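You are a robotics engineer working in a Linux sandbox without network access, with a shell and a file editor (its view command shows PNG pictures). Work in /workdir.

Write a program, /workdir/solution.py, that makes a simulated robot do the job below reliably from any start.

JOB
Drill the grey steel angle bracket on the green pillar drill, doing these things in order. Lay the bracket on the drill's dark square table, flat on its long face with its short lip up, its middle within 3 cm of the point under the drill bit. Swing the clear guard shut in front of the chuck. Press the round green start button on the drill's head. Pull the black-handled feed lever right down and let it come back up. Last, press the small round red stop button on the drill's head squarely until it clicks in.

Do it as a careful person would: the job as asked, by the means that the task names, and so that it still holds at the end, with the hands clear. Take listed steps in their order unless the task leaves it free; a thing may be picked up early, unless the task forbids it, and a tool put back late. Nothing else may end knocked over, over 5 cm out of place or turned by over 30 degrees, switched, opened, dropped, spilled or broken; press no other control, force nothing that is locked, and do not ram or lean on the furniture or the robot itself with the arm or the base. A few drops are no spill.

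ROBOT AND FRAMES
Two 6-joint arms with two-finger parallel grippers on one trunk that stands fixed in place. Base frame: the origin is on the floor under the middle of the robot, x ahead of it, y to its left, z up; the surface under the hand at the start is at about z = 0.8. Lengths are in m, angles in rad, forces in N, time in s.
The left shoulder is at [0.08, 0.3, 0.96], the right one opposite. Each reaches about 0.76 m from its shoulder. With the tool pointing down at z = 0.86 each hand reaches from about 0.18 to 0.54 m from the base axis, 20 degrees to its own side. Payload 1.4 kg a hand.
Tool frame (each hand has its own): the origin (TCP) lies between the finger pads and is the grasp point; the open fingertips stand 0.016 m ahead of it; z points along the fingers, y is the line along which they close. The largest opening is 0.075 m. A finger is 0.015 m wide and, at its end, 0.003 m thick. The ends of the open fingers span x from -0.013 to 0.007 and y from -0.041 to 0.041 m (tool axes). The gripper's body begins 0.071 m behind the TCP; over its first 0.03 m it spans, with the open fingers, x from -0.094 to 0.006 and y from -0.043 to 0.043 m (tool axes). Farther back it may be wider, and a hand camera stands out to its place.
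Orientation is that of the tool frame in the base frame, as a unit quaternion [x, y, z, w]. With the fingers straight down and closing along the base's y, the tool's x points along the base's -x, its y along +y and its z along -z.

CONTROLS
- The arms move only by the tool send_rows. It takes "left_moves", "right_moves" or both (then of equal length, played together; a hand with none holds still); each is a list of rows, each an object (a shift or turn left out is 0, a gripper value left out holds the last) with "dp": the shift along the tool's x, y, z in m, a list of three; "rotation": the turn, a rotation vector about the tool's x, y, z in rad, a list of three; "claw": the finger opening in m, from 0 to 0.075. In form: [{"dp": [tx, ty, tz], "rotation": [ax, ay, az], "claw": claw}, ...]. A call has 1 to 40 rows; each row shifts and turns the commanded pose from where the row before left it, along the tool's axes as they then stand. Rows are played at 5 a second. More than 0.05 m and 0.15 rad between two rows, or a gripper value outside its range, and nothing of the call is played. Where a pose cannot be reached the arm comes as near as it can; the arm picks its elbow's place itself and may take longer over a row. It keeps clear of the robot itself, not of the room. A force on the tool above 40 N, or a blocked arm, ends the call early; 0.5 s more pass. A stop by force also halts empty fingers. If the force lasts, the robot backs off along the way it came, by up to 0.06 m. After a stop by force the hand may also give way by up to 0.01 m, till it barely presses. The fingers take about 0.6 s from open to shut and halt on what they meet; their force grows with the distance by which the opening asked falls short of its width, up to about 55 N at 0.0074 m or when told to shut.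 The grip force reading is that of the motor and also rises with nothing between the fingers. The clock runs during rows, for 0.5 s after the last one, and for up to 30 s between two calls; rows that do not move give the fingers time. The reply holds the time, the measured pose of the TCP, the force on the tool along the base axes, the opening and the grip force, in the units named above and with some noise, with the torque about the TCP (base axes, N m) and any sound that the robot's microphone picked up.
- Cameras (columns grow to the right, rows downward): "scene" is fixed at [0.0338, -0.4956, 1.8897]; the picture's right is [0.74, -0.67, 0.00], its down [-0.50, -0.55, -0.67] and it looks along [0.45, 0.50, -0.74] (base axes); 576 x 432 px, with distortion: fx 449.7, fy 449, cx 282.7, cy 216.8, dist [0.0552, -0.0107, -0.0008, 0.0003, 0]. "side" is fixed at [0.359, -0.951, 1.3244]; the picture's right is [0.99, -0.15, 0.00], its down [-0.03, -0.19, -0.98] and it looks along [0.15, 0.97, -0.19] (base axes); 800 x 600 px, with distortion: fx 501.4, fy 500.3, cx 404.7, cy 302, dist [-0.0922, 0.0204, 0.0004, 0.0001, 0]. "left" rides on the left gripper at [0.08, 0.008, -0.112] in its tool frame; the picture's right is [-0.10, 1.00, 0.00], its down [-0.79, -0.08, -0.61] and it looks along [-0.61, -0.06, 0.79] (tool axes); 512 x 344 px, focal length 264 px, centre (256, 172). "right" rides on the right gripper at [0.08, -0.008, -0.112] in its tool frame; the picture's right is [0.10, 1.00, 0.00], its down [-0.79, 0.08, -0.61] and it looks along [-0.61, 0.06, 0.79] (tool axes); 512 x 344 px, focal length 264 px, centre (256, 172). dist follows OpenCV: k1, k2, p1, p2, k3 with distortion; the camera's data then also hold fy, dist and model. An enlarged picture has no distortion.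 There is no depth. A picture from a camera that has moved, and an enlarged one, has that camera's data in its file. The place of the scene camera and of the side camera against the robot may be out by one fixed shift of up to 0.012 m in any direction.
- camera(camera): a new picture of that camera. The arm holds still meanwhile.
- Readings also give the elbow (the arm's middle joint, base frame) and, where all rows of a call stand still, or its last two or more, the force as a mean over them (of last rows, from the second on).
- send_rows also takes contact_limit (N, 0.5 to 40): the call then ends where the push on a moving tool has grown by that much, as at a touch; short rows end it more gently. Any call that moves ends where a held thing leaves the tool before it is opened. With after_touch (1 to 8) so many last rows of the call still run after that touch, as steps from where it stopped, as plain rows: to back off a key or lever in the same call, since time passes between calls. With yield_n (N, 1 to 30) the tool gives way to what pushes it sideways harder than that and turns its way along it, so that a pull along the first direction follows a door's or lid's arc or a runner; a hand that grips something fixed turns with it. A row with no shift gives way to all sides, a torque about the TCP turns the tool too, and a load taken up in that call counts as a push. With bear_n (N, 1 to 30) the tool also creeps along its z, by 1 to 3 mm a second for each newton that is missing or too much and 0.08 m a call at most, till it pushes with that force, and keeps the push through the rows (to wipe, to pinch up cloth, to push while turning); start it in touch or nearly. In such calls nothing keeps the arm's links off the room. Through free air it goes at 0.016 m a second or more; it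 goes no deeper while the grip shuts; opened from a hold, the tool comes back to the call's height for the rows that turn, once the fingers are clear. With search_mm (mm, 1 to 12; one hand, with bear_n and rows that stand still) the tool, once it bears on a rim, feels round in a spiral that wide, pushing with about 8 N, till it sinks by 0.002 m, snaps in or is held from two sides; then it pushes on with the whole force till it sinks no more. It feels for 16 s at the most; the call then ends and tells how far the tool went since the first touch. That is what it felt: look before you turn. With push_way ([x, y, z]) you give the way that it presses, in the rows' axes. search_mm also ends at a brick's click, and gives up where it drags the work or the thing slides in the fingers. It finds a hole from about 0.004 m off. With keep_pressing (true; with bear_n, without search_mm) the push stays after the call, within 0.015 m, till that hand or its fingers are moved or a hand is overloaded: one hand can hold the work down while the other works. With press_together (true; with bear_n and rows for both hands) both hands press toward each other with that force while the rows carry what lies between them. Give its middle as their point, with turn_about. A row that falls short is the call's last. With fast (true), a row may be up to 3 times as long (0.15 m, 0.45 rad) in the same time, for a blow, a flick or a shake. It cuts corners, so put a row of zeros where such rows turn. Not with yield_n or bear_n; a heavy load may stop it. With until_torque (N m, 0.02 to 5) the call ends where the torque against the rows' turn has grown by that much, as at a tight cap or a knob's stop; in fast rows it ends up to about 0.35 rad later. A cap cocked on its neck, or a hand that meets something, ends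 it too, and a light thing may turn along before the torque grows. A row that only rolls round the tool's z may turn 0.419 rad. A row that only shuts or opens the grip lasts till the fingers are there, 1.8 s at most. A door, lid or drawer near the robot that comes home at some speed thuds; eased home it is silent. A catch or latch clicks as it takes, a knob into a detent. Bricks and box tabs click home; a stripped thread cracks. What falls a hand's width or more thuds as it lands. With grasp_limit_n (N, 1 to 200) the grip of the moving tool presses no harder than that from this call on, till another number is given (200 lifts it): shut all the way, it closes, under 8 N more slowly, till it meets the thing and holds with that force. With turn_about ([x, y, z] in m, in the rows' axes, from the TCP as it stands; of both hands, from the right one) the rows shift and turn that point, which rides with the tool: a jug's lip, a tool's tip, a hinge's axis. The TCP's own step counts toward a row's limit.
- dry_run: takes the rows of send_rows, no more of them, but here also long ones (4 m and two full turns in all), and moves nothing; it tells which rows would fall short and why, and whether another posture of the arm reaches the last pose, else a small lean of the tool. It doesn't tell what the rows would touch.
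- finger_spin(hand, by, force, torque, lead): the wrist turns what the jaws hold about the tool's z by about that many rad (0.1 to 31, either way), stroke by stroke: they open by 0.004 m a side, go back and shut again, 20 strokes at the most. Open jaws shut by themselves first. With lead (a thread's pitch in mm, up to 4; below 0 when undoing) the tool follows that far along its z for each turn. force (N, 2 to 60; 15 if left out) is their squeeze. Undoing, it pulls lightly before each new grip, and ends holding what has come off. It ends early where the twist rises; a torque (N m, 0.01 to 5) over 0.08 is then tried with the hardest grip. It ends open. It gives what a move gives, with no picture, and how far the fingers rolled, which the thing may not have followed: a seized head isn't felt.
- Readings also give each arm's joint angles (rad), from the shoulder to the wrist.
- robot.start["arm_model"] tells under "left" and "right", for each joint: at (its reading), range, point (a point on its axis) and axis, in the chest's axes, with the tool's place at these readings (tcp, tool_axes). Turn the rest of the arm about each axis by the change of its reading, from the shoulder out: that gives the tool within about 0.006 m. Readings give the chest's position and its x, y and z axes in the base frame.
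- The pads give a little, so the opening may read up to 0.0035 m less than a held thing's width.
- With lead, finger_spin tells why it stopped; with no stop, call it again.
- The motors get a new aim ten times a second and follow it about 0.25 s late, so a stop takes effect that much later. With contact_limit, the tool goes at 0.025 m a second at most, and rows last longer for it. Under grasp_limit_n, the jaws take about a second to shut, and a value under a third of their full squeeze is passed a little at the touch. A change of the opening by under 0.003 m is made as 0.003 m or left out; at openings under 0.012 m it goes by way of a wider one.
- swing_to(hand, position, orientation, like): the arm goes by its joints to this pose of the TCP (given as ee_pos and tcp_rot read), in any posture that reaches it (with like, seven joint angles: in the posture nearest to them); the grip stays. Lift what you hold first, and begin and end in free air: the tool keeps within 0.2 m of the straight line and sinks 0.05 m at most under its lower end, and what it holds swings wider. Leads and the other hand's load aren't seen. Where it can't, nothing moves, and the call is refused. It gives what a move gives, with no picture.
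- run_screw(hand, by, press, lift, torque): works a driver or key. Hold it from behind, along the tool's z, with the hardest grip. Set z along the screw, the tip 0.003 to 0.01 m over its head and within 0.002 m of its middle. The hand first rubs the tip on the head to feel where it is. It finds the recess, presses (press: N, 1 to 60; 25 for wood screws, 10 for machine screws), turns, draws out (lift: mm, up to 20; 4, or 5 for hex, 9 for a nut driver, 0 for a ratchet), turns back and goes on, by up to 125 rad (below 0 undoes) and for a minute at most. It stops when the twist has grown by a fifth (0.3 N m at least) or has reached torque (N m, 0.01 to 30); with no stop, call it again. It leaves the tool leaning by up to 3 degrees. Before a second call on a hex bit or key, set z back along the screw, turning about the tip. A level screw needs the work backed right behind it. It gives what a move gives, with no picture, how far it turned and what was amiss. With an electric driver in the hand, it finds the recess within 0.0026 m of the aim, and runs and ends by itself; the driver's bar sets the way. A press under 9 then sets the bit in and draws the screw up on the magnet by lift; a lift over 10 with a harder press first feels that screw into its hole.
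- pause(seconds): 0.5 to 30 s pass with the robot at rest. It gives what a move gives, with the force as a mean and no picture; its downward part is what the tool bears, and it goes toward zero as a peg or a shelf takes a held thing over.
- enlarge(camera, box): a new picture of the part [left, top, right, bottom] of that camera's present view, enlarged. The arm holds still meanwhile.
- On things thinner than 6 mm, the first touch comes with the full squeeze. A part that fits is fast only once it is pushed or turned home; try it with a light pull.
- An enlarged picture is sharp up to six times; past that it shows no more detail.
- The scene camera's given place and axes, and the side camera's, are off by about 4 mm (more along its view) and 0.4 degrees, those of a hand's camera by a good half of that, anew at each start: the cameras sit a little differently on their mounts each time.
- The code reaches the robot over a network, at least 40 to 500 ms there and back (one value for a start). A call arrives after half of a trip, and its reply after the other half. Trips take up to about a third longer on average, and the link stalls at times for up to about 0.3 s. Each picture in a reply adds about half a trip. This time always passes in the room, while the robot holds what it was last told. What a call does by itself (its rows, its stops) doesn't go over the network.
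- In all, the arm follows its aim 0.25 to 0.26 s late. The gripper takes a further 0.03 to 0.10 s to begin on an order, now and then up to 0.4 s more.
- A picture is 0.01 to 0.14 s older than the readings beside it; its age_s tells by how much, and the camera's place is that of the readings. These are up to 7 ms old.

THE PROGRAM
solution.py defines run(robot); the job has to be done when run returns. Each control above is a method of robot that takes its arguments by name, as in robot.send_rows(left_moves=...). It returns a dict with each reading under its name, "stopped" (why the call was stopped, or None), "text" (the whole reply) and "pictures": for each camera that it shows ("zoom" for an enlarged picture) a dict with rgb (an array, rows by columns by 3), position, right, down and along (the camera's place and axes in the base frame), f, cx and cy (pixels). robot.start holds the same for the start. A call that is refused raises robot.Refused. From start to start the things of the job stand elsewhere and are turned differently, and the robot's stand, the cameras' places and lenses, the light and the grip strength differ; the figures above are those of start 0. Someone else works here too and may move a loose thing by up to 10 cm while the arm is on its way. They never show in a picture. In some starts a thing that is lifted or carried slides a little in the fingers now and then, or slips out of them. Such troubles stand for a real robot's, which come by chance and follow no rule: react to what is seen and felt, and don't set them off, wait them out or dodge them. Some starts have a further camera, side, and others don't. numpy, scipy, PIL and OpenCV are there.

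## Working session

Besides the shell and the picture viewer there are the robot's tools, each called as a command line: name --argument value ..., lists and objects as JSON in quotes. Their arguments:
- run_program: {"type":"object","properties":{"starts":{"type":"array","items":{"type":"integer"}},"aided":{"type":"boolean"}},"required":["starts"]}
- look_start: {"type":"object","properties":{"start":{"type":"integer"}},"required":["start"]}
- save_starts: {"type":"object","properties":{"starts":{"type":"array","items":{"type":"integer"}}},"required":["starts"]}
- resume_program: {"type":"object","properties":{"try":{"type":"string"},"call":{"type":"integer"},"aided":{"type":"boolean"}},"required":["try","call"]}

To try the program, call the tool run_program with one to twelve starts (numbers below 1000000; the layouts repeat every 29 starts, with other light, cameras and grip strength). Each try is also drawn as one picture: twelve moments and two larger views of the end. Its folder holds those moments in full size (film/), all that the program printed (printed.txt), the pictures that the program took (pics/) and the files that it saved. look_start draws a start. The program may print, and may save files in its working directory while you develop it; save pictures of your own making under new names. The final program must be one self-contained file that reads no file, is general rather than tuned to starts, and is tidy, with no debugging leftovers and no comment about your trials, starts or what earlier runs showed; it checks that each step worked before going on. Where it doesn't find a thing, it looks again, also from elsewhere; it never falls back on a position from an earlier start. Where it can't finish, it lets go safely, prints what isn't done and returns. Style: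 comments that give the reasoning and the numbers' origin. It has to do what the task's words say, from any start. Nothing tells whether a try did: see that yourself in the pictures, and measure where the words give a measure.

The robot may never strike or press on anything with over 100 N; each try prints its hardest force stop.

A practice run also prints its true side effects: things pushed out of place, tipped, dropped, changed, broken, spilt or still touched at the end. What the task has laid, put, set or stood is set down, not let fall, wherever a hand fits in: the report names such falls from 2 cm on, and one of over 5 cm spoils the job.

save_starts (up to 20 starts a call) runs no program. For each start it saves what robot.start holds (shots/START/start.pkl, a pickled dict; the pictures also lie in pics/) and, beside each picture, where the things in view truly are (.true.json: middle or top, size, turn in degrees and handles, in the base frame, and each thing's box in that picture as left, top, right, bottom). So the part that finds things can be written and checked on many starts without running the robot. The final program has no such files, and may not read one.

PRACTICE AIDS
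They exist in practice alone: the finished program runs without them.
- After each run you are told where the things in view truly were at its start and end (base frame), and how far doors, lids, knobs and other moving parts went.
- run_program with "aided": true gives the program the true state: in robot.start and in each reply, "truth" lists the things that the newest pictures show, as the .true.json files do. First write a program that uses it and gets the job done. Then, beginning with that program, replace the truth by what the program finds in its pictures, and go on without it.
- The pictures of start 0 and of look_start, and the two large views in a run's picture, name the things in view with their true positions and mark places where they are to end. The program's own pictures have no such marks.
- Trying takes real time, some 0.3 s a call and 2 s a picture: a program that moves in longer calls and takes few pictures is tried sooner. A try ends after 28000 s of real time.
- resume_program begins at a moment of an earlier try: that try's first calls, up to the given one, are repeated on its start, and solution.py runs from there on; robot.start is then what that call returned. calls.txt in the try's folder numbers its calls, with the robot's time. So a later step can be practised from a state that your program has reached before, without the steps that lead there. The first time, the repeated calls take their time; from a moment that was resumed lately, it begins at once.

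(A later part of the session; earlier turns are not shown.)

```bash
cd /workdir && cat parts/b_shapes.py parts/c_view.py parts/d_kin.py
```

```text
# ---------------------------------------------------------------- shapes

class Shape:
    """Rounded boxes, rods and drawn lines, and the edges that they show to a camera."""

    def __init__(self, boxes=(), rods=(), lines=(), signs=(), solids=()):
        self.boxes = [(np.array(low), np.array(high), r) for low, high, r in boxes]
        self.rods = [(np.array(a), np.array(b), r) for a, b, r in rods]
        self.lines = [pair for line in lines for pair in zip(line, line[1:])]
        self.signs = [pair for sign in signs for pair in zip(sign, sign[1:] + sign[:1])]
        # Solids hide what lies behind them. They are shrunk, so as not to hide their own edges.
        shrunk = [(low + .3 * r + .001, high - .3 * r - .001) for low, high, r in self.boxes]
        shrunk += [(np.add(low, .0005), np.subtract(high, .0005)) for low, high in solids]
        self.solids = np.reshape(shrunk, (-1, 2, 3))

    def segments(self, eye):
        found = list(self.lines)
        # Signs are on faces that look along -x; at under 7 degrees they are only a streak.
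        found += [(a, b) for a, b in self.signs if a[0] - eye[0] > .12 * length(eye - a)]
        for low, high, r in self.boxes:
            for k, si, sj in itertools.product(range(3), (-1, 1), (-1, 1)):
                i, j = (k + 1) % 3, (k + 2) % 3
                a, b = low + r, high - r
                a[i] = b[i] = high[i] - r if si > 0 else low[i] + r
                a[j] = b[j] = high[j] - r if sj > 0 else low[j] + r
                faces_seen = int(si * (eye[i] - a[i]) > r) + int(sj * (eye[j] - a[j]) > r)
                # A rounded edge shows only where it is the outline.
                if faces_seen == 1 or (faces_seen == 2 and r == 0):
                    out = np.zeros(3)
                    out[i], out[j] = a[j] - eye[j], eye[i] - a[i]
                    out *= r * np.sign(out[i] * si + out[j] * sj) / length(out)
                    found.append((a + out, b + out))
        for a, b, r in self.rods:
            out = np.cross(b - a, eye - a)
            out *= r / length(out)
            found += [(a + out, b + out), (a - out, b - out)]
        return np.array(found)

    def hides(self, points, eye):
        rays = eye - points + 1e-9
        steps = (self.solids[:, :, None] - points) / rays
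        enter, leave = steps.min(1).max(2), steps.max(1).min(2)
        return ((enter < leave) & (leave > 0) & (enter < 1)).any(0)

    def on_outline(self, points, directions, eye):
        """Whether the sight passes the shape by, 2 mm to one side of each edge point."""
        aside = np.cross(directions, points - eye)
        aside *= .002 / length(aside)[:, None]
        return ~(self.hides(2 * (points + aside) - eye, eye) & self.hides(2 * (points - aside) - eye, eye))

    def edges(self, eye, spacing):
        """Points on the visible edges, about that angle apart, and the edges' directions."""
        ends = self.segments(eye)
        along = ends[:, 1] - ends[:, 0]
        sight = ends.mean(1) - eye
        counts = np.clip(length(np.cross(along, sight)) / length(sight) ** 2 / spacing, 1, 25).astype(int)
        which = np.repeat(np.arange(len(ends)), counts)
        share = (np.arange(len(which)) - (np.cumsum(counts) - counts)[which] + .5) / counts[which]
        points = ends[which, 0] + share[:, None] * along[which]
        seen = ~self.hides(points, eye)
        return points[seen], along[which][seen]


def plate(x, y0, y1, z0, z1):
    return [(x, y0, z0), (x, y1, z0), (x, y1, z1), (x, y0, z1)]


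def disc(x, y, z, r):
    return [(x, y + r * np.cos(t), z + r * np.sin(t)) for t in np.arange(12) * np.pi / 6]


# The drill's frame has its origin on the table under the bit, x toward the column and z up.
# Its dimensions are those of this type of drill, measured by fitting its edges in pictures.
BENCH_Z = -.12
BENCH_FRONT = -.25
TABLE = ((-.100, -.100, -.0175), (.128, .100, 0), 0)
FENCE = ((.030, -.0585, 0), (.0444, .0585, .0105), 0)
FOOT = ((-.141, -.121, BENCH_Z), (.240, .121, -.077), .0126)
HEAD = ((-.065, -.060, .241), (.209, .060, .400), .0136)
COVER = ((-.079, -.075, .381), (.330, .075, .4405), .020)
BUTTONS = [np.array([-.079, y, .330]) for y in (.028, -.028)]
LAMP = np.array([-.072, 0, .270])
LEVER_HUB = np.array([.020, -.072, .300])
LEVER_REST = 47.2       # degrees above level
LEVER_STOP = 100        # degrees from rest to its own stop
LEVER_ON_WORK = 80      # the bit hangs 64 mm over the flange and comes down 0.8 mm a degree
GUARD_PIVOT = np.array([.025, .056, 0])


def on_lever(radius, pulled=0):
    """A point of the lever's axis; the lever leans outward by 0.15 of its length."""
    angle = np.radians(LEVER_REST - pulled)
    return LEVER_HUB + radius * np.array([-np.cos(angle), -.15, np.sin(angle)])


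def on_guard(out, along, z, opened):
    """A point that swings with the guard. The front pane is 0.07 out and reaches 0.106 along."""
    return GUARD_PIVOT + about(Z, -opened) @ (-out, -along, z)


DRILL = Shape(
    boxes=[TABLE, FENCE, FOOT, HEAD, COVER],
    rods=[((.170, 0, .03), (.170, 0, .24), .028),         # column
          ((0, 0, .19), (0, 0, .24), .020),               # quill
          ((0, 0, .15), (0, 0, .178), .0195),             # chuck
          (on_lever(.11), on_lever(.185), .0135),         # lever's handle
          (on_lever(.03), on_lever(.10), .006)],          # lever's rod
    signs=[plate(-.0817, -.05, .05, .3954, .4261),        # warning label
           plate(-.0656, .0046, .0514, .3002, .3125),     # words under the buttons
           plate(-.0656, -.0514, -.0046, .3002, .3125)] + [disc(*b, .0103) for b in BUTTONS],
    solids=[((.150, -.020, 0), (.190, .020, .24)), ((-.014, -.014, .125), (.014, .014, .24))])

# The bracket's frame has its origin under its middle; the lip is at its +y end.
# It is 0.09 x 0.05 x 0.03 and bent from 8 mm steel, which makes about 0.35 kg.
BRACKET = Shape(boxes=[((-.025, -.045, 0), (.025, .045, .008), 0),
                       ((-.025, .037, .003), (.025, .045, .03), .0025)])
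BRACKET_CORNERS = np.array([(x, y, z) for x in (-.025, .025) for y, z in (
    (-.045, 0), (0, 0), (.045, 0), (.045, .03), (.037, .03), (.037, .008), (-.045, .008))])
BRACKET_WEIGHT = 3.4
BRACKET_BALANCE = np.array([0, .008, .007])
LIP_Y = .041
OUTER_HOLE = np.array([0, -.030, .008])     # 7 mm wide, like the one at the flange's middle
# Where a fingertip may push it: a spot at the foot of a face, and the direction into that face.
PUSH_SPOTS = [(np.array([side * .025, y, 0]), -side * X) for side in (1, -1) for y in (-.036, -.02, -.005, .008, .021)]
PUSH_SPOTS += [(np.array([0, -.045, 0]), Y)]
# A push that passes the balance point at this distance turns the bracket as much as it shifts it.
FRICTION_RADIUS = .038
FLANGE_SPOTS = [(x, y, .008) for x in (-.016, -.009, .009, .016) for y in (-.035, -.015, .005, .02)]
GROUND_SPOTS = [(x, y, 0) for x in (-.04, .04) for y in (-.03, 0, .03)] + [(0, -.06, 0), (0, .06, 0)]

# A finger's outline as (tool x, distance from its inner face, tool z), measured in the hand's camera.
FINGER = [(.0092, .0204, -.051), (.0068, .0076, -.0136), (.0068, .0017, .0172),
          (.0026, 0, .0154), (-.0081, 0, .0126), (-.040, 0, -.035)]


def fingers(opening):
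    return Shape(lines=[[(x, side * (opening / 2 + out), z) for x, out, z in FINGER] for side in (-1, 1)])


def gripper_bodies(opening):
    """Corners of convex bodies that cover the gripper in its own camera's picture."""
    tip = FINGER[1:5] + [(-.026, 0, -.0136)]
    root = [FINGER[1], tip[-1], (.009, .024, -.051), (.009, .026, -.072), (-.06, 0, -.06)]
    bodies = [[(x, side * (opening / 2 + out), z) for x, out, z in part] for side in (-1, 1) for part in (tip, root)]
    return bodies + [list(itertools.product((-.05, .009), (-opening / 2 - .03, opening / 2 + .03), (-.09, -.058)))]


# ---------------------------------------------------------------- pictures

def camera_pose(picture):
    axes = np.column_stack([picture[key] for key in ("right", "down", "along")])
    return frame(picture["position"], Rotation.from_matrix(axes).as_matrix())


def contrast(step):
    """Size of a step in log colour. A change of hue counts threefold, as shadows make none."""
    return np.sqrt(step.mean(-1) ** 2 + 9 * step.var(-1))


def is_grey(colours):
    """Bench and drill are green by 0.4 and more in log colour; a camera's cast stays under 0.25."""
    red, green, blue = colours.T
    return (np.abs(green - red) < .25) & (np.abs(blue - red) < .4)


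class View:
    """One picture. Its methods take points in the camera's own axes."""

    def __init__(self, camera, picture):
        self.camera, self.pose = camera, camera_pose(picture)
        self.focal = picture["f"]
        self.centre = np.array([picture["cx"], picture["cy"]]) - .5
        self.rgb = np.asarray(picture["rgb"])
        if picture.get("dist") is not None:
            wanted = np.array([[self.focal, 0, picture["cx"]], [0, self.focal, picture["cy"]], [0, 0, 1]])
            lens = wanted.copy()
            lens[1, 1] = picture["fy"]
            self.rgb = cv2.undistort(self.rgb, lens, np.array(picture["dist"]), None, wanted)
        # In logarithms brightness and colour cast drop out of every difference;
        # the 15 keeps the grain of dark parts from growing.
        self.log = cv2.GaussianBlur(np.log(self.rgb.astype(np.float32) + 15), (0, 0), .8)
        self.free = np.zeros(self.rgb.shape[:2], np.uint8)
        self.free[6:-6, 6:-6] = 1
        self.maps = {}

    def pixels(self, points):
        return self.focal * points[..., :2] / np.maximum(points[..., 2:], .01) + self.centre

    def cells(self, points):
        """Row and column of each point; those outside fall on the border, which is not free."""
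        spots = np.clip(np.round(self.pixels(points)), 0, np.subtract(self.free.shape[::-1], 1)).astype(int)
        return spots[..., 1], spots[..., 0]

    def shows(self, points):
        return self.free[self.cells(points)] > 0

    def colours(self, points):
        return self.log[self.cells(points)]

    def block(self, points):
        """Leave out the part of the picture that a convex body with these corners covers."""
        hull = cv2.convexHull(np.round(self.pixels(points)).astype(np.int32))
        cv2.fillConvexPoly(self.free, hull, 0)
        cv2.polylines(self.free, [hull], True, 0, 7)

    def normals(self, points, directions):
        along = self.pixels(points + 1e-3 * directions) - self.pixels(points)
        return along[:, ::-1] * (1, -1) / (length(along)[:, None] + 1e-12)

    def edge_maps(self, reach):
        """For eight directions, how clear an edge (0 to 1) lies within reach pixels of each place."""
        if not self.maps:
            across, down = cv2.Sobel(self.log, -1, 1, 0) / 8, cv2.Sobel(self.log, -1, 0, 1) / 8
            maps = np.array([contrast(across * np.cos(a) + down * np.sin(a)) for a in np.arange(8) * np.pi / 8])
            top = maps.max(0) + 1e-6
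            self.maps[0] = (np.minimum(top / .1, 1) * (maps / top) ** 4 * self.free).astype(np.float32)
        if reach not in self.maps:
            self.maps[reach] = np.array([cv2.dilate(m, np.ones((2 * reach + 1,) * 2)) for m in self.maps[0]])
        return self.maps[reach]

    def scores(self, points, directions, tries, reach):
        """Mean edge clearness under each of several slightly different placings of the points."""
        normals = self.normals(points, directions)
        bins = np.round(np.arctan2(normals[:, 1], normals[:, 0]) * 8 / np.pi).astype(int) % 8
        return self.edge_maps(reach)[(bins, *self.cells(tries))].mean(1)

    def match(self, points, directions, reach):
        """Look across each edge point, up to reach pixels; give the edge found and its weight."""
        spots, normals = self.pixels(points), self.normals(points, directions)
        offsets = np.arange(-reach - 1, reach + 1.01, .5)
        line = spots[:, None] + offsets[:, None] * normals[:, None]
        profile = 0
        for aside in (-1, 0, 1):
            grid = (line + aside * (normals[:, ::-1] * (1, -1))[:, None]).astype(np.float32)
            profile = profile + cv2.remap(self.log, grid, None, cv2.INTER_LINEAR, None, cv2.BORDER_REPLICATE) / 3
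        steps = contrast(profile[:, 2:] - profile[:, :-2])
        before, here, after, offsets = steps[:, :-2], steps[:, 1:-1], steps[:, 2:], offsets[2:-2]
        # Of several clear edges (0.15 and over) the nearest is the likeliest; 0.015 is mere grain.
        merit = np.minimum(here, .15) * np.exp(-.5 * (offsets / (.6 * reach)) ** 2) * (here >= before) * (here >= after)
        best = np.arange(len(points)), merit.argmax(1)
        bend = np.minimum(before[best] - 2 * here[best] + after[best], -1e-9)
        found = offsets[best[1]] + np.clip(.25 * (before[best] - after[best]) / bend, -.5, .5)
        return spots + found[:, None] * normals, normals, np.minimum(here[best] / .1, 1) * (merit[best] > .015)

    def misses(self, points, targets, normals):
        """Pixels from each point to its edge, and how they change with a twist of the points."""
        slope = np.column_stack([normals, -(normals * points[:, :2]).sum(1) / points[:, 2]])
        slope *= self.focal / points[:, 2:]
        return ((targets - self.pixels(points)) * normals).sum(1), np.hstack([np.cross(points, slope), slope])


# ---------------------------------------------------------------- the arms' build

# From robot.start["arm_model"]: six joints, each as its offset from the one before and its axis.
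SHOULDER = {"left": np.array([.06, .3, .96]), "right": np.array([.06, -.3, .96])}
CHAIN = [((0, 0, 0), Z), ((.02, 0, 0), Y), ((0, 0, .264), Y), ((-.06, 0, .245), Y), ((0, 0, .074), -X), ((0, 0, 0), Z)]
WRIST_TO_TOOL = frame((.044, 0, .1663))
UPPER_ARM, FOREARM, ELBOW_STRAIGHT = .264, .2523, .2402
# The elbow is kept 0.25 rad short of straight, where the arm no longer follows a pose well.
LOWEST = np.array([-2, -1.2, ELBOW_STRAIGHT + .25, -1.53, -1.53, -2.05])
HIGHEST = np.array([2, 1.9, 2.9, 1.53, 1.53, 2.05])
# N m per rad, from the sag under known loads.
STIFFNESS = np.array([80, 80, 80, 10, 10, 10.])


def links(hand, joints):
    """The frames of the six joints and of the tool."""
    poses = [frame(SHOULDER[hand])]
    for (offset, axis), angle in zip(CHAIN, joints):
        poses.append(poses[-1] @ frame(offset, turn(axis * angle)))
    return poses[1:] + [poses[-1] @ WRIST_TO_TOOL]


def forward(hand, joints):
    return links(hand, joints)[-1]


def joints_for(hand, pose):
    """The joints that give a pose; out of reach, the elbow comes out straight."""
    wrist = (pose @ inverse(WRIST_TO_TOOL))[:3, 3] - SHOULDER[hand]
    heading = np.arctan2(wrist[1], wrist[0])
    axes = turn(-Z * heading) @ pose[:3, :3]
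    tilt = (np.arctan2(axes[0, 2], axes[2, 2]) + np.pi / 2) % (2 * np.pi) - np.pi / 2
    out = np.hypot(*wrist[:2]) - .02 - .074 * np.sin(tilt)
    up = wrist[2] - .074 * np.cos(tilt)
    bend = np.arccos(np.clip((out ** 2 + up ** 2 - UPPER_ARM ** 2 - FOREARM ** 2) / (2 * UPPER_ARM * FOREARM), -1, 1))
    shoulder = np.arctan2(out, up) - np.arctan2(FOREARM * np.sin(bend), UPPER_ARM + FOREARM * np.cos(bend))
    elbow = bend + ELBOW_STRAIGHT
    return np.array([heading, shoulder, elbow, tilt - shoulder - elbow,
                     np.arcsin(np.clip(axes[1, 2], -1, 1)), np.arctan2(axes[1, 0], axes[1, 1])])


def jacobian(hand, joints):
    """Rows: the tool's shift and turn (base axes). Columns: the joints."""
    *poses, tool = links(hand, joints)
    axes = np.array([pose[:3, :3] @ axis for pose, (_, axis) in zip(poses, CHAIN)])
    return np.hstack([np.cross(axes, tool[:3, 3] - np.array(poses)[:, :3, 3]), axes]).T


def room(joints):
    """Radians left to the nearest joint limit."""
    return min((joints - LOWEST).min(), (HIGHEST - joints).min())


def within_reach(joints):
    """Where the elbow would be too straight, shoulder and wrist go along with it, which keeps the height."""
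    return np.clip(joints + max(LOWEST[2] - joints[2], 0) * np.array([0, -.49, 1, -.51, 0, 0]), LOWEST, HIGHEST)


def read_pose(reply, hand):
    return frame(reply[hand + "_ee_pos"], Rotation.from_quat(reply[hand + "_tcp_rot"]).as_matrix())
```

```bash
cd /workdir && cat parts/e_belief.py parts/f_arm.py
```

```text
# ---------------------------------------------------------------- where things are

class Belief:
    """One Kalman filter for the drill, the bracket and the errors of cameras and arms.

    The readings are off by degrees, so the drill itself is the measuring gauge: each picture
    that shows it tells where the camera, and with it the hand, truly is.
    All poses that this class gives are in the drill's frame.
    """

    DRILL, BRACKET = np.s_[0:4], np.s_[4:10]
    MOUNT = {"scene": np.s_[10:16], "side": np.s_[16:22], "right": np.s_[22:28], "left": np.s_[28:34]}
    OFFSETS = {"right": np.s_[34:40], "left": np.s_[40:46]}
    SHIFT = {"right": np.s_[46:49], "left": np.s_[49:52]}

    def __init__(self, start):
        self.state, self.doubt = np.zeros(52), np.zeros((52, 52))
        self.joints, self.mounts = {}, {}
        self.anchor, self.holder = np.eye(4), None
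        # The search for the drill begins ahead of the robot, on a bench at the given z = 0.8.
        self.state[self.DRILL] = .65, 0, .8 - BENCH_Z, 0
        # The spreads are those that the robot's description gives for its cameras and joints. As the fingertips
        # are off by degrees but only by millimetres, a shift of the arm has to make up for its wrist's error.
        for camera in ("scene", "side"):
            self.forget(self.MOUNT[camera], [.006] * 3 + [.006, .006, .008])
        for hand in HANDS:
            self.forget(self.MOUNT[hand], [.004] * 3 + [.0018, .0018, .003])
            self.forget(self.OFFSETS[hand], [.009] * 3 + [.04] * 3)
            self.forget(self.SHIFT[hand], [.011, .005, .003])
            self.joints[hand] = joints_for(hand, read_pose(start, hand))
            self.mounts[hand] = inverse(read_pose(start, hand)) @ camera_pose(start["pictures"][hand])

    def forget(self, part, spreads):
        self.doubt[part, :] = self.doubt[:, part] = 0
        self.loosen(part, spreads)

    def loosen(self, part, spreads):
        self.doubt[part, part] += np.diag(np.square(spreads))

    def note(self, hand, pose):
        """Take in a pose reading. The errors wander by about 0.3 degrees and 2 mm per rad of motion."""
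        joints = joints_for(hand, pose)
        travel = np.sqrt(length(joints - self.joints[hand]))
        self.loosen(self.OFFSETS[hand], travel * np.array([.002] * 3 + [.005] * 3))
        self.loosen(self.SHIFT[hand], [travel * .001] * 3)
        self.joints[hand] = joints

    def drill(self):
        """The drill's frame in the robot's."""
        return frame(self.state[:3], turn(Z * self.state[3]))

    def base(self, hand):
        return inverse(self.drill()) @ frame(self.state[self.SHIFT[hand]])

    def links(self, hand, joints):
        return self.base(hand) @ np.array(links(hand, joints + self.state[self.OFFSETS[hand]]))

    def tool(self, hand):
        return self.links(hand, self.joints[hand])[-1]

    def joints_for(self, hand, pose):
        """What the joints read when the tool truly has this pose."""
        return joints_for(hand, inverse(self.base(hand)) @ pose) - self.state[self.OFFSETS[hand]]

    def eye(self, view):
        if view.camera in HANDS:
            given = self.tool(view.camera) @ self.mounts[view.camera]
        else:
            given = inverse(self.drill()) @ view.pose
        return given @ nudge(self.state[self.MOUNT[view.camera]])

    def bracket(self):
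        carrier = self.tool(self.holder) if self.holder else np.eye(4)
        return carrier @ self.anchor @ nudge(self.state[self.BRACKET])

    def put_drill(self, pose):
        moved = self.drill() @ pose
        self.state[self.DRILL] = *moved[:3, 3], np.radians(yaw_of(moved))
        self.forget(self.DRILL, [.02, .02, .006, .06])

    def put_bracket(self, pose, spread):
        """The bracket lies flat about there; it may be turned by 0.1 rad for each cm of spread."""
        self.holder, self.anchor = None, pose
        self.state[self.BRACKET] = 0
        self.forget(self.BRACKET, [.004, .004, 10 * spread, spread, spread, .0015])

    def take_bracket(self, hand):
        self.anchor = inverse(self.tool(hand)) @ self.bracket()
        self.holder = hand
        self.state[self.BRACKET] = 0
        self.forget(self.BRACKET, [.04] * 3 + [.004] * 3)

    def scan(self, view, shape, places, half, step):
        """Slide the shape over a level grid round each place; give the best poses, best first."""
        to_camera = inverse(self.eye(view))
        ticks = np.arange(-half, half + 1e-6, step)
        grid = np.array(list(itertools.product(ticks, ticks, [0])))
        found = []
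        for place in places:
            pose = to_camera @ place
            points, directions = shape.edges(inverse(pose)[:3, 3], 8 / view.focal)
            points, directions = apply(pose, points), directions @ pose[:3, :3].T
            reach = int(np.clip(.6 * step * view.focal / length(pose[:3, 3]), 1, 4))
            scores = view.scores(points, directions, points + (grid @ to_camera[:3, :3].T)[:, None], reach)
            found.append((scores.max(), shifted(place, grid[scores.argmax()])))
        return [pose for _, pose in sorted(found, key=lambda item: -item[0])]

    def fit(self, view, shape, where, loose=False):
        """Update by the edges of a shape that stands at where(self); give the share of them found."""
        def seen():
            return inverse(self.eye(view)) @ where(self)

        def edges(pose):
            eye = inverse(pose)[:3, 3]
            points, directions = shape.edges(eye, 5 / view.focal)
            keep = view.shows(apply(pose, points))
            if shape is BRACKET:
                keep &= ~DRILL.hides(apply(where(self), points) + .001 * Z, apply(where(self), eye))
            return points[keep], directions[keep] @ pose[:3, :3].T

        first, before = seen(), self.state
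        slopes = []
        for step in np.eye(len(before)) * 1e-5:
            self.state = before + step
            slopes.append(twist_of(seen() @ inverse(first)) / 1e-5)
        self.state, slopes = before, np.transpose(slopes)
        spread = slopes @ self.doubt @ slopes.T
        points, directions = edges(first)
        if len(points) < 25:
            return 0
        twist = likeliest_twist(view, apply(first, points), directions, spread)
        if loose:
            # Where a loose thing was expected is only a start for the search; it says nothing about the arm.
            self.loosen(self.BRACKET, [0, 0, .3, .05, .05, 0])
            spread = slopes @ self.doubt @ slopes.T
        for reach in (5, 4, 3, 2, 2):
            pose = nudge(twist) @ first
            points, directions = edges(pose)
            if len(points) < 25:
                return 0
            targets, normals, clearness = view.match(apply(pose, points), directions, reach)
            for _ in range(4):
                misses, rates = view.misses(apply(nudge(twist) @ first, points), targets, normals)
                # Neighbours on an edge err together, so each point counts as if good to 2 pixels only.
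                weights = clearness / (1 + (3 * misses / reach) ** 2) / 4
                left = np.linalg.inv(rates.T @ (weights[:, None] * rates) + np.linalg.inv(spread))
                twist = twist + left @ (rates.T @ (weights * misses) - np.linalg.solve(spread, twist))
        gain = self.doubt @ slopes.T @ np.linalg.inv(spread)
        for _ in range(3):
            self.state = self.state + gain @ twist_of(nudge(twist) @ first @ inverse(seen()))
        self.doubt = self.doubt - gain @ (spread - left) @ gain.T
        found = (np.abs(misses) < 1.2) & (clearness > .2)
        if shape is BRACKET:
            # Between its own faces an edge may not show at all, so only the outline is a must.
            return found[found | shape.on_outline(points, directions @ pose[:3, :3], inverse(pose)[:3, 3])].mean()
        return found.mean()


def likeliest_twist(view, points, directions, spread):
    """Search the whole of a twist's spread in ever finer draws, since edges draw in only from near."""
    draws = np.random.default_rng(0)
    root = np.linalg.cholesky((spread + spread.T) / 2)
    few = slice(None, None, 1 + len(points) // 200)
    points, directions = points[few], directions[few]
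    best = np.zeros((1, 6))
    for width, count, reach in ((1.3, 6000, 2), (.45, 2500, 1), (.15, 1500, 1)):
        tries = np.vstack([best, draws.choice(best, count) + width * draws.standard_normal((count, 6))])
        twists = tries @ root.T
        moved = points @ Rotation.from_rotvec(-twists[:, :3]).as_matrix() + twists[:, None, 3:]
        merit = view.scores(points, directions, moved, reach) - .003 * (tries ** 2).sum(1)
        best = tries[np.argsort(-merit)[:25]]
    return root @ best[0]


# ---------------------------------------------------------------- moving the arms

def box_round(points, by):
    return np.min(points, 0) - by, np.max(points, 0) + by


def box_distances(points, boxes):
    """From each box (rows) to each point (columns); below 0 inside."""
    outside = np.maximum(boxes[:, None, 0] - points, points - boxes[:, None, 1])
    return length(np.maximum(outside, 0)) + np.minimum(outside.max(2), 0)


CLAMPS = [((x - .013, -.143, BENCH_Z), (x + .013, .143, -.095)) for x in (-.107, .212)]
FIXTURES = [box[:2] for box in (TABLE, FENCE, FOOT, HEAD, COVER)] + CLAMPS + [
    ((BENCH_FRONT - .01, -2, -1), (.5, 2, BENCH_Z)),                    # bench
    ((.135, -.035, BENCH_Z), (.205, .035, .25)),                        # column
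    ((-.024, -.024, .123), (.024, .024, .25)),                          # chuck, with 4 mm to spare
    ((-.010, -.010, .075), (.010, .010, .125)),                         # bit
    ((-.100, -2, BENCH_Z), (.5, -.53, .15)),                            # the neighbouring workplaces
    ((-.130, .40, BENCH_Z), (.5, 2, 0))]
BUTTON_BOXES = [box_round([*BUTTONS, LAMP], np.array([0, .011, .011]))]
LEVER_BOXES = [box_round([on_lever(r)], .014) for r in np.arange(.03, .2, .02)]


def guard_boxes(opened):
    pane = [(.07, along) for along in np.arange(0, .11, .02)] + [(.02, 0), (.045, 0)]
    knob = [on_guard(out, .091, .18, opened) for out in (.07, .095)]
    posts = [[on_guard(*spot, z, opened) for z in (.10, .21)] for spot in pane]
    return [box_round(post, .008) for post in posts] + [box_round(knob, .009)]


def gripper_balls(opening):
    """The gripper as balls (tool x, y, z, radius), from the robot's description and its own pictures."""
    balls = [(.087, 0, -.122, .021), (.045, 0, -.125, .01), (-.044, 0, -.115, .042), (-.044, 0, -.16, .04)]
    balls += [(x, y, z, .008) for x in (-.088, -.044, 0) for y in (-.037, 0, .037) for z in (-.066, -.092)]
    for side, z in itertools.product((-1, 1), np.arange(.015, -.07, -.016)):
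        thick = np.interp(z, (-.055, -.014, .016), (.024, .008, .002))
        far = np.interp(z, (-.06, .012), (-.06, -.008))
        section = (.005, thick), (far / 2, .7 * thick), (far, 0)
        balls += [(x, side * (opening / 2 + out), z, .002) for x, out in section]
    return np.array(balls)


# The rest of the arm as balls, each on the frame of a joint: forearm, wrist, wrist motor.
ARM_BALLS = [(2, (-.06, 0, z), .045) for z in (.04, .11, .18)] + [(3, (0, 0, 0), .045), (3, (-.085, 0, .074), .034)]


class Arm:
    """Moves one hand to true poses in the drill's frame, though its joints are soft and stick."""

    def __init__(self, job, hand):
        self.job, self.hand = job, hand
        self.command = read_pose(job.robot.start, hand)     # rows are steps from this pose
        self.command_sure = False
        self.width = job.robot.start[hand + "_gripper_width"]
        self.posture = job.robot.start[hand + "_joint angles"]
        self.trim = np.zeros(6)                             # what friction and sag take off the joints
        self.heard = ""
        self.resting = False

    @property
    def belief(self):
        return self.job.belief

    @property
    def pose(self):
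        return self.belief.tool(self.hand)

    @property
    def loaded(self):
        return self.belief.holder == self.hand

    def heading(self, point):
        """The yaw in which the arm reaches out to a point."""
        way = point - apply(self.belief.base(self.hand), SHOULDER[self.hand])
        return np.degrees(np.arctan2(way[1], way[0]))

    # -- what can be reached

    def clearance(self, joints, balls, boxes):
        poses = self.belief.links(self.hand, joints)
        centres = np.vstack([apply(poses[-1], balls[:, :3])] + [apply(poses[k], at) for k, at, _ in ARM_BALLS])
        return (box_distances(centres, boxes) - np.r_[balls[:, 3], [r for *_, r in ARM_BALLS]]).min()

    def ease(self, poses, balls, boxes, wanted=.008):
        """0 or less where a pose is out of reach or hits a box; 1 with 0.2 rad and the wanted clearance to spare."""
        least = 1
        for pose in poses:
            joints = self.belief.joints_for(self.hand, pose)
            least = min(least, room(joints) / .2)
            if least > 0:
                least = min(least, self.clearance(joints, balls, boxes) / wanted)
            if least <= 0:
                break
        return least

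    def route(self, goal):
        """Joint waypoints to a pose: straight if that is clear, else drawn back, up or aside at both ends."""
        balls, boxes = gripper_balls(self.width), self.job.obstacles()
        if self.loaded:
            corners = apply(inverse(self.pose) @ self.belief.bracket(), BRACKET_CORNERS)
            balls = np.vstack([balls, np.column_stack([corners, np.full(len(corners), .004)])])
        ends = [self.belief.joints[self.hand], self.belief.joints_for(self.hand, goal)]
        near = [self.clearance(end, balls, boxes) - .003 for end in ends]

        def clear(a, b, widening):
            # Under way the hand trails by 2 cm or so; only near the ends may it come as close as they do.
            for joints in np.linspace(a, b, 3 + int(length(b - a) / .06)):
                need = min(.025, *(gap + widening * length(joints - end) for gap, end in zip(near, ends)))
                if self.clearance(joints, balls, boxes) < need:
                    return False
            return True

        def ways_out(end, widening, asides):
            pose = self.belief.links(self.hand, end)[-1]
            vias = [within_reach(self.belief.joints_for(self.hand, shifted(pose, by)))
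                    for by in itertools.product((0, -.04, -.09, -.15), asides, (0, .04, .09, .15, .22))]
            return [end] + [via for via in vias[1:] if clear(end, via, widening)]

        for widening, asides in itertools.product((.04, 0), ((0,), (0, .06, -.06))):
            if clear(*ends, widening):
                return ends[1:]
            pairs = itertools.product(*(ways_out(end, widening, asides) for end in ends))
            for a, b in sorted(pairs, key=lambda vias: length(np.diff([ends[0], *vias, ends[1]], axis=0)).sum()):
                if clear(a, b, widening):
                    return [a, b, ends[1]]
        raise Trouble("no free way for the %s hand" % self.hand)

    # -- sending

    def take_in(self, reply):
        self.belief.note(self.hand, read_pose(reply, self.hand))
        self.width = reply[self.hand + "_gripper_width"]
        self.posture = reply[self.hand + "_joint angles"]
        self.heard += str(reply.get("heard", ""))
        if reply["stopped"]:
            # A stop leaves the command about where the hand stands.
            self.command, self.command_sure = read_pose(reply, self.hand), False
            self.trim = np.zeros(6)
            raise Trouble("the %s hand was stopped: %s" % (self.hand, reply["stopped"]))
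        if "out of reach" in reply["text"]:
            # The robot then keeps the place, and takes the turn that it has got to for its command.
            self.command, self.command_sure = frame(self.command[:3, 3], read_pose(reply, self.hand)[:3, :3]), False

    def play(self, rows, **options):
        for first in range(0, len(rows), 40):
            self.take_in(self.job.robot.send_rows(**{self.hand + "_moves": rows[first:first + 40]}, **options))

    def rows_to(self, joints, step, force=(0, 0, 0), share=1):
        """Rows of step metres that lead the command to a posture, offset so as to exert a force.

        A held bracket's weight is borne by the given share.
        """
        wrench = np.r_[force, 0., 0, 0]
        if self.loaded:
            lever = apply(self.belief.bracket(), BRACKET_BALANCE) - self.pose[:3, 3]
            wrench += share * BRACKET_WEIGHT * np.r_[Z, np.cross(lever, Z)]
        wrench = (wrench.reshape(2, 3) @ self.belief.drill()[:3, :3].T).ravel()
        goal = within_reach(joints + self.trim + wrench @ jacobian(self.hand, joints) / STIFFNESS)
        here = joints_for(self.hand, self.command)
        rates = [jacobian(self.hand, q) @ (goal - here) for q in (here, goal)]
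        count = 1 + int(max(max(length(rate[:3]), .3 * length(rate[3:])) for rate in rates) / step)
        rows = []
        for between in np.linspace(here, goal, count + 1)[1:]:
            pose = forward(self.hand, between)
            twist = twist_of(inverse(self.command) @ pose)
            rows.append({"dp": twist[3:].tolist(), "rotation": twist[:3].tolist()})
            self.command, self.resting = pose, False
        return rows

    def grip(self, opening, limit=200):
        # Under a limit the fingers shut slowly.
        self.play([{"claw": opening}] + [{}] * (1 if limit == 200 else 8), grasp_limit_n=limit)

    def move(self, pose, step=.008, **load):
        self.play(self.rows_to(self.belief.joints_for(self.hand, pose), step, **load) + [{}])

    def tug(self, pose, force, squeeze):
        """Pull what is gripped toward a pose.

        A call that ends with the hand some 9 cm behind its command counts as blocked, and that is only
        about 10 N on these soft joints. So whatever is over 5 N is let off again within the call.
        """
        joints = self.belief.joints_for(self.hand, pose)
        rows = self.rows_to(joints, .03, force)
        if length(force) > 5:
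            rows += [{}] * 2 + self.rows_to(joints, .03, 5 * force / length(force)) + [{}]
        self.play(rows, grasp_limit_n=squeeze)

    def travel(self, goal):
        """A long move through free air."""
        self.trim = np.zeros(6)
        step = .02 if self.loaded else .028
        self.play([row for joints in self.route(goal) for row in self.rows_to(joints, step)] + [{}])
        self.confirm_command()

    def correct(self, pose):
        """Add what the joints fell short to the trim; over 0.08 rad it would be a contact, not friction."""
        short = within_reach(self.belief.joints_for(self.hand, pose)) - self.belief.joints[self.hand]
        self.trim = np.clip(self.trim + .85 * short, -.08, .08)

    def miss(self, pose):
        return length((self.pose - pose)[:3, 3])

    def creep(self, goal, within=.002, slack=.008):
        """Go straight to a pose in legs of 15 mm, correcting after each, and settle there, or within the slack."""
        start = self.pose
        gap = twist_of(inverse(start) @ goal)
        legs = 1 + int(max(length(gap[3:]), .15 * length(gap[:3])) / .015)
        for leg in range(1, legs + 4):
            pose = blend(start, goal, min(leg / legs, 1))
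            self.move(pose)
            if leg >= legs and self.miss(goal) < within:
                return
            self.correct(pose)
        if self.miss(goal) > within + slack:
            raise Trouble("something is in the way of the %s hand" % self.hand)

    def rest(self):
        """Park high and to the side, clear of the drill and of the other arm's work."""
        if not self.resting:
            place = SHOULDER[self.hand] * (1, 1.4, 1) + (.27, 0, .14)
            self.travel(inverse(self.belief.drill()) @ frame(place, aim(0, 60)))
            self.resting = True

    def confirm_command(self):
        """Rows only tell steps. After a stop, a swing to the pose already held makes the command known again."""
        if not self.command_sure:
            quaternion = Rotation.from_matrix(self.command[:3, :3]).as_quat()
            self.take_in(self.job.robot.swing_to(hand=self.hand, position=self.command[:3, 3].tolist(),
                                                 orientation=quaternion.tolist(), like=list(self.posture)))
            self.command_sure = True
```

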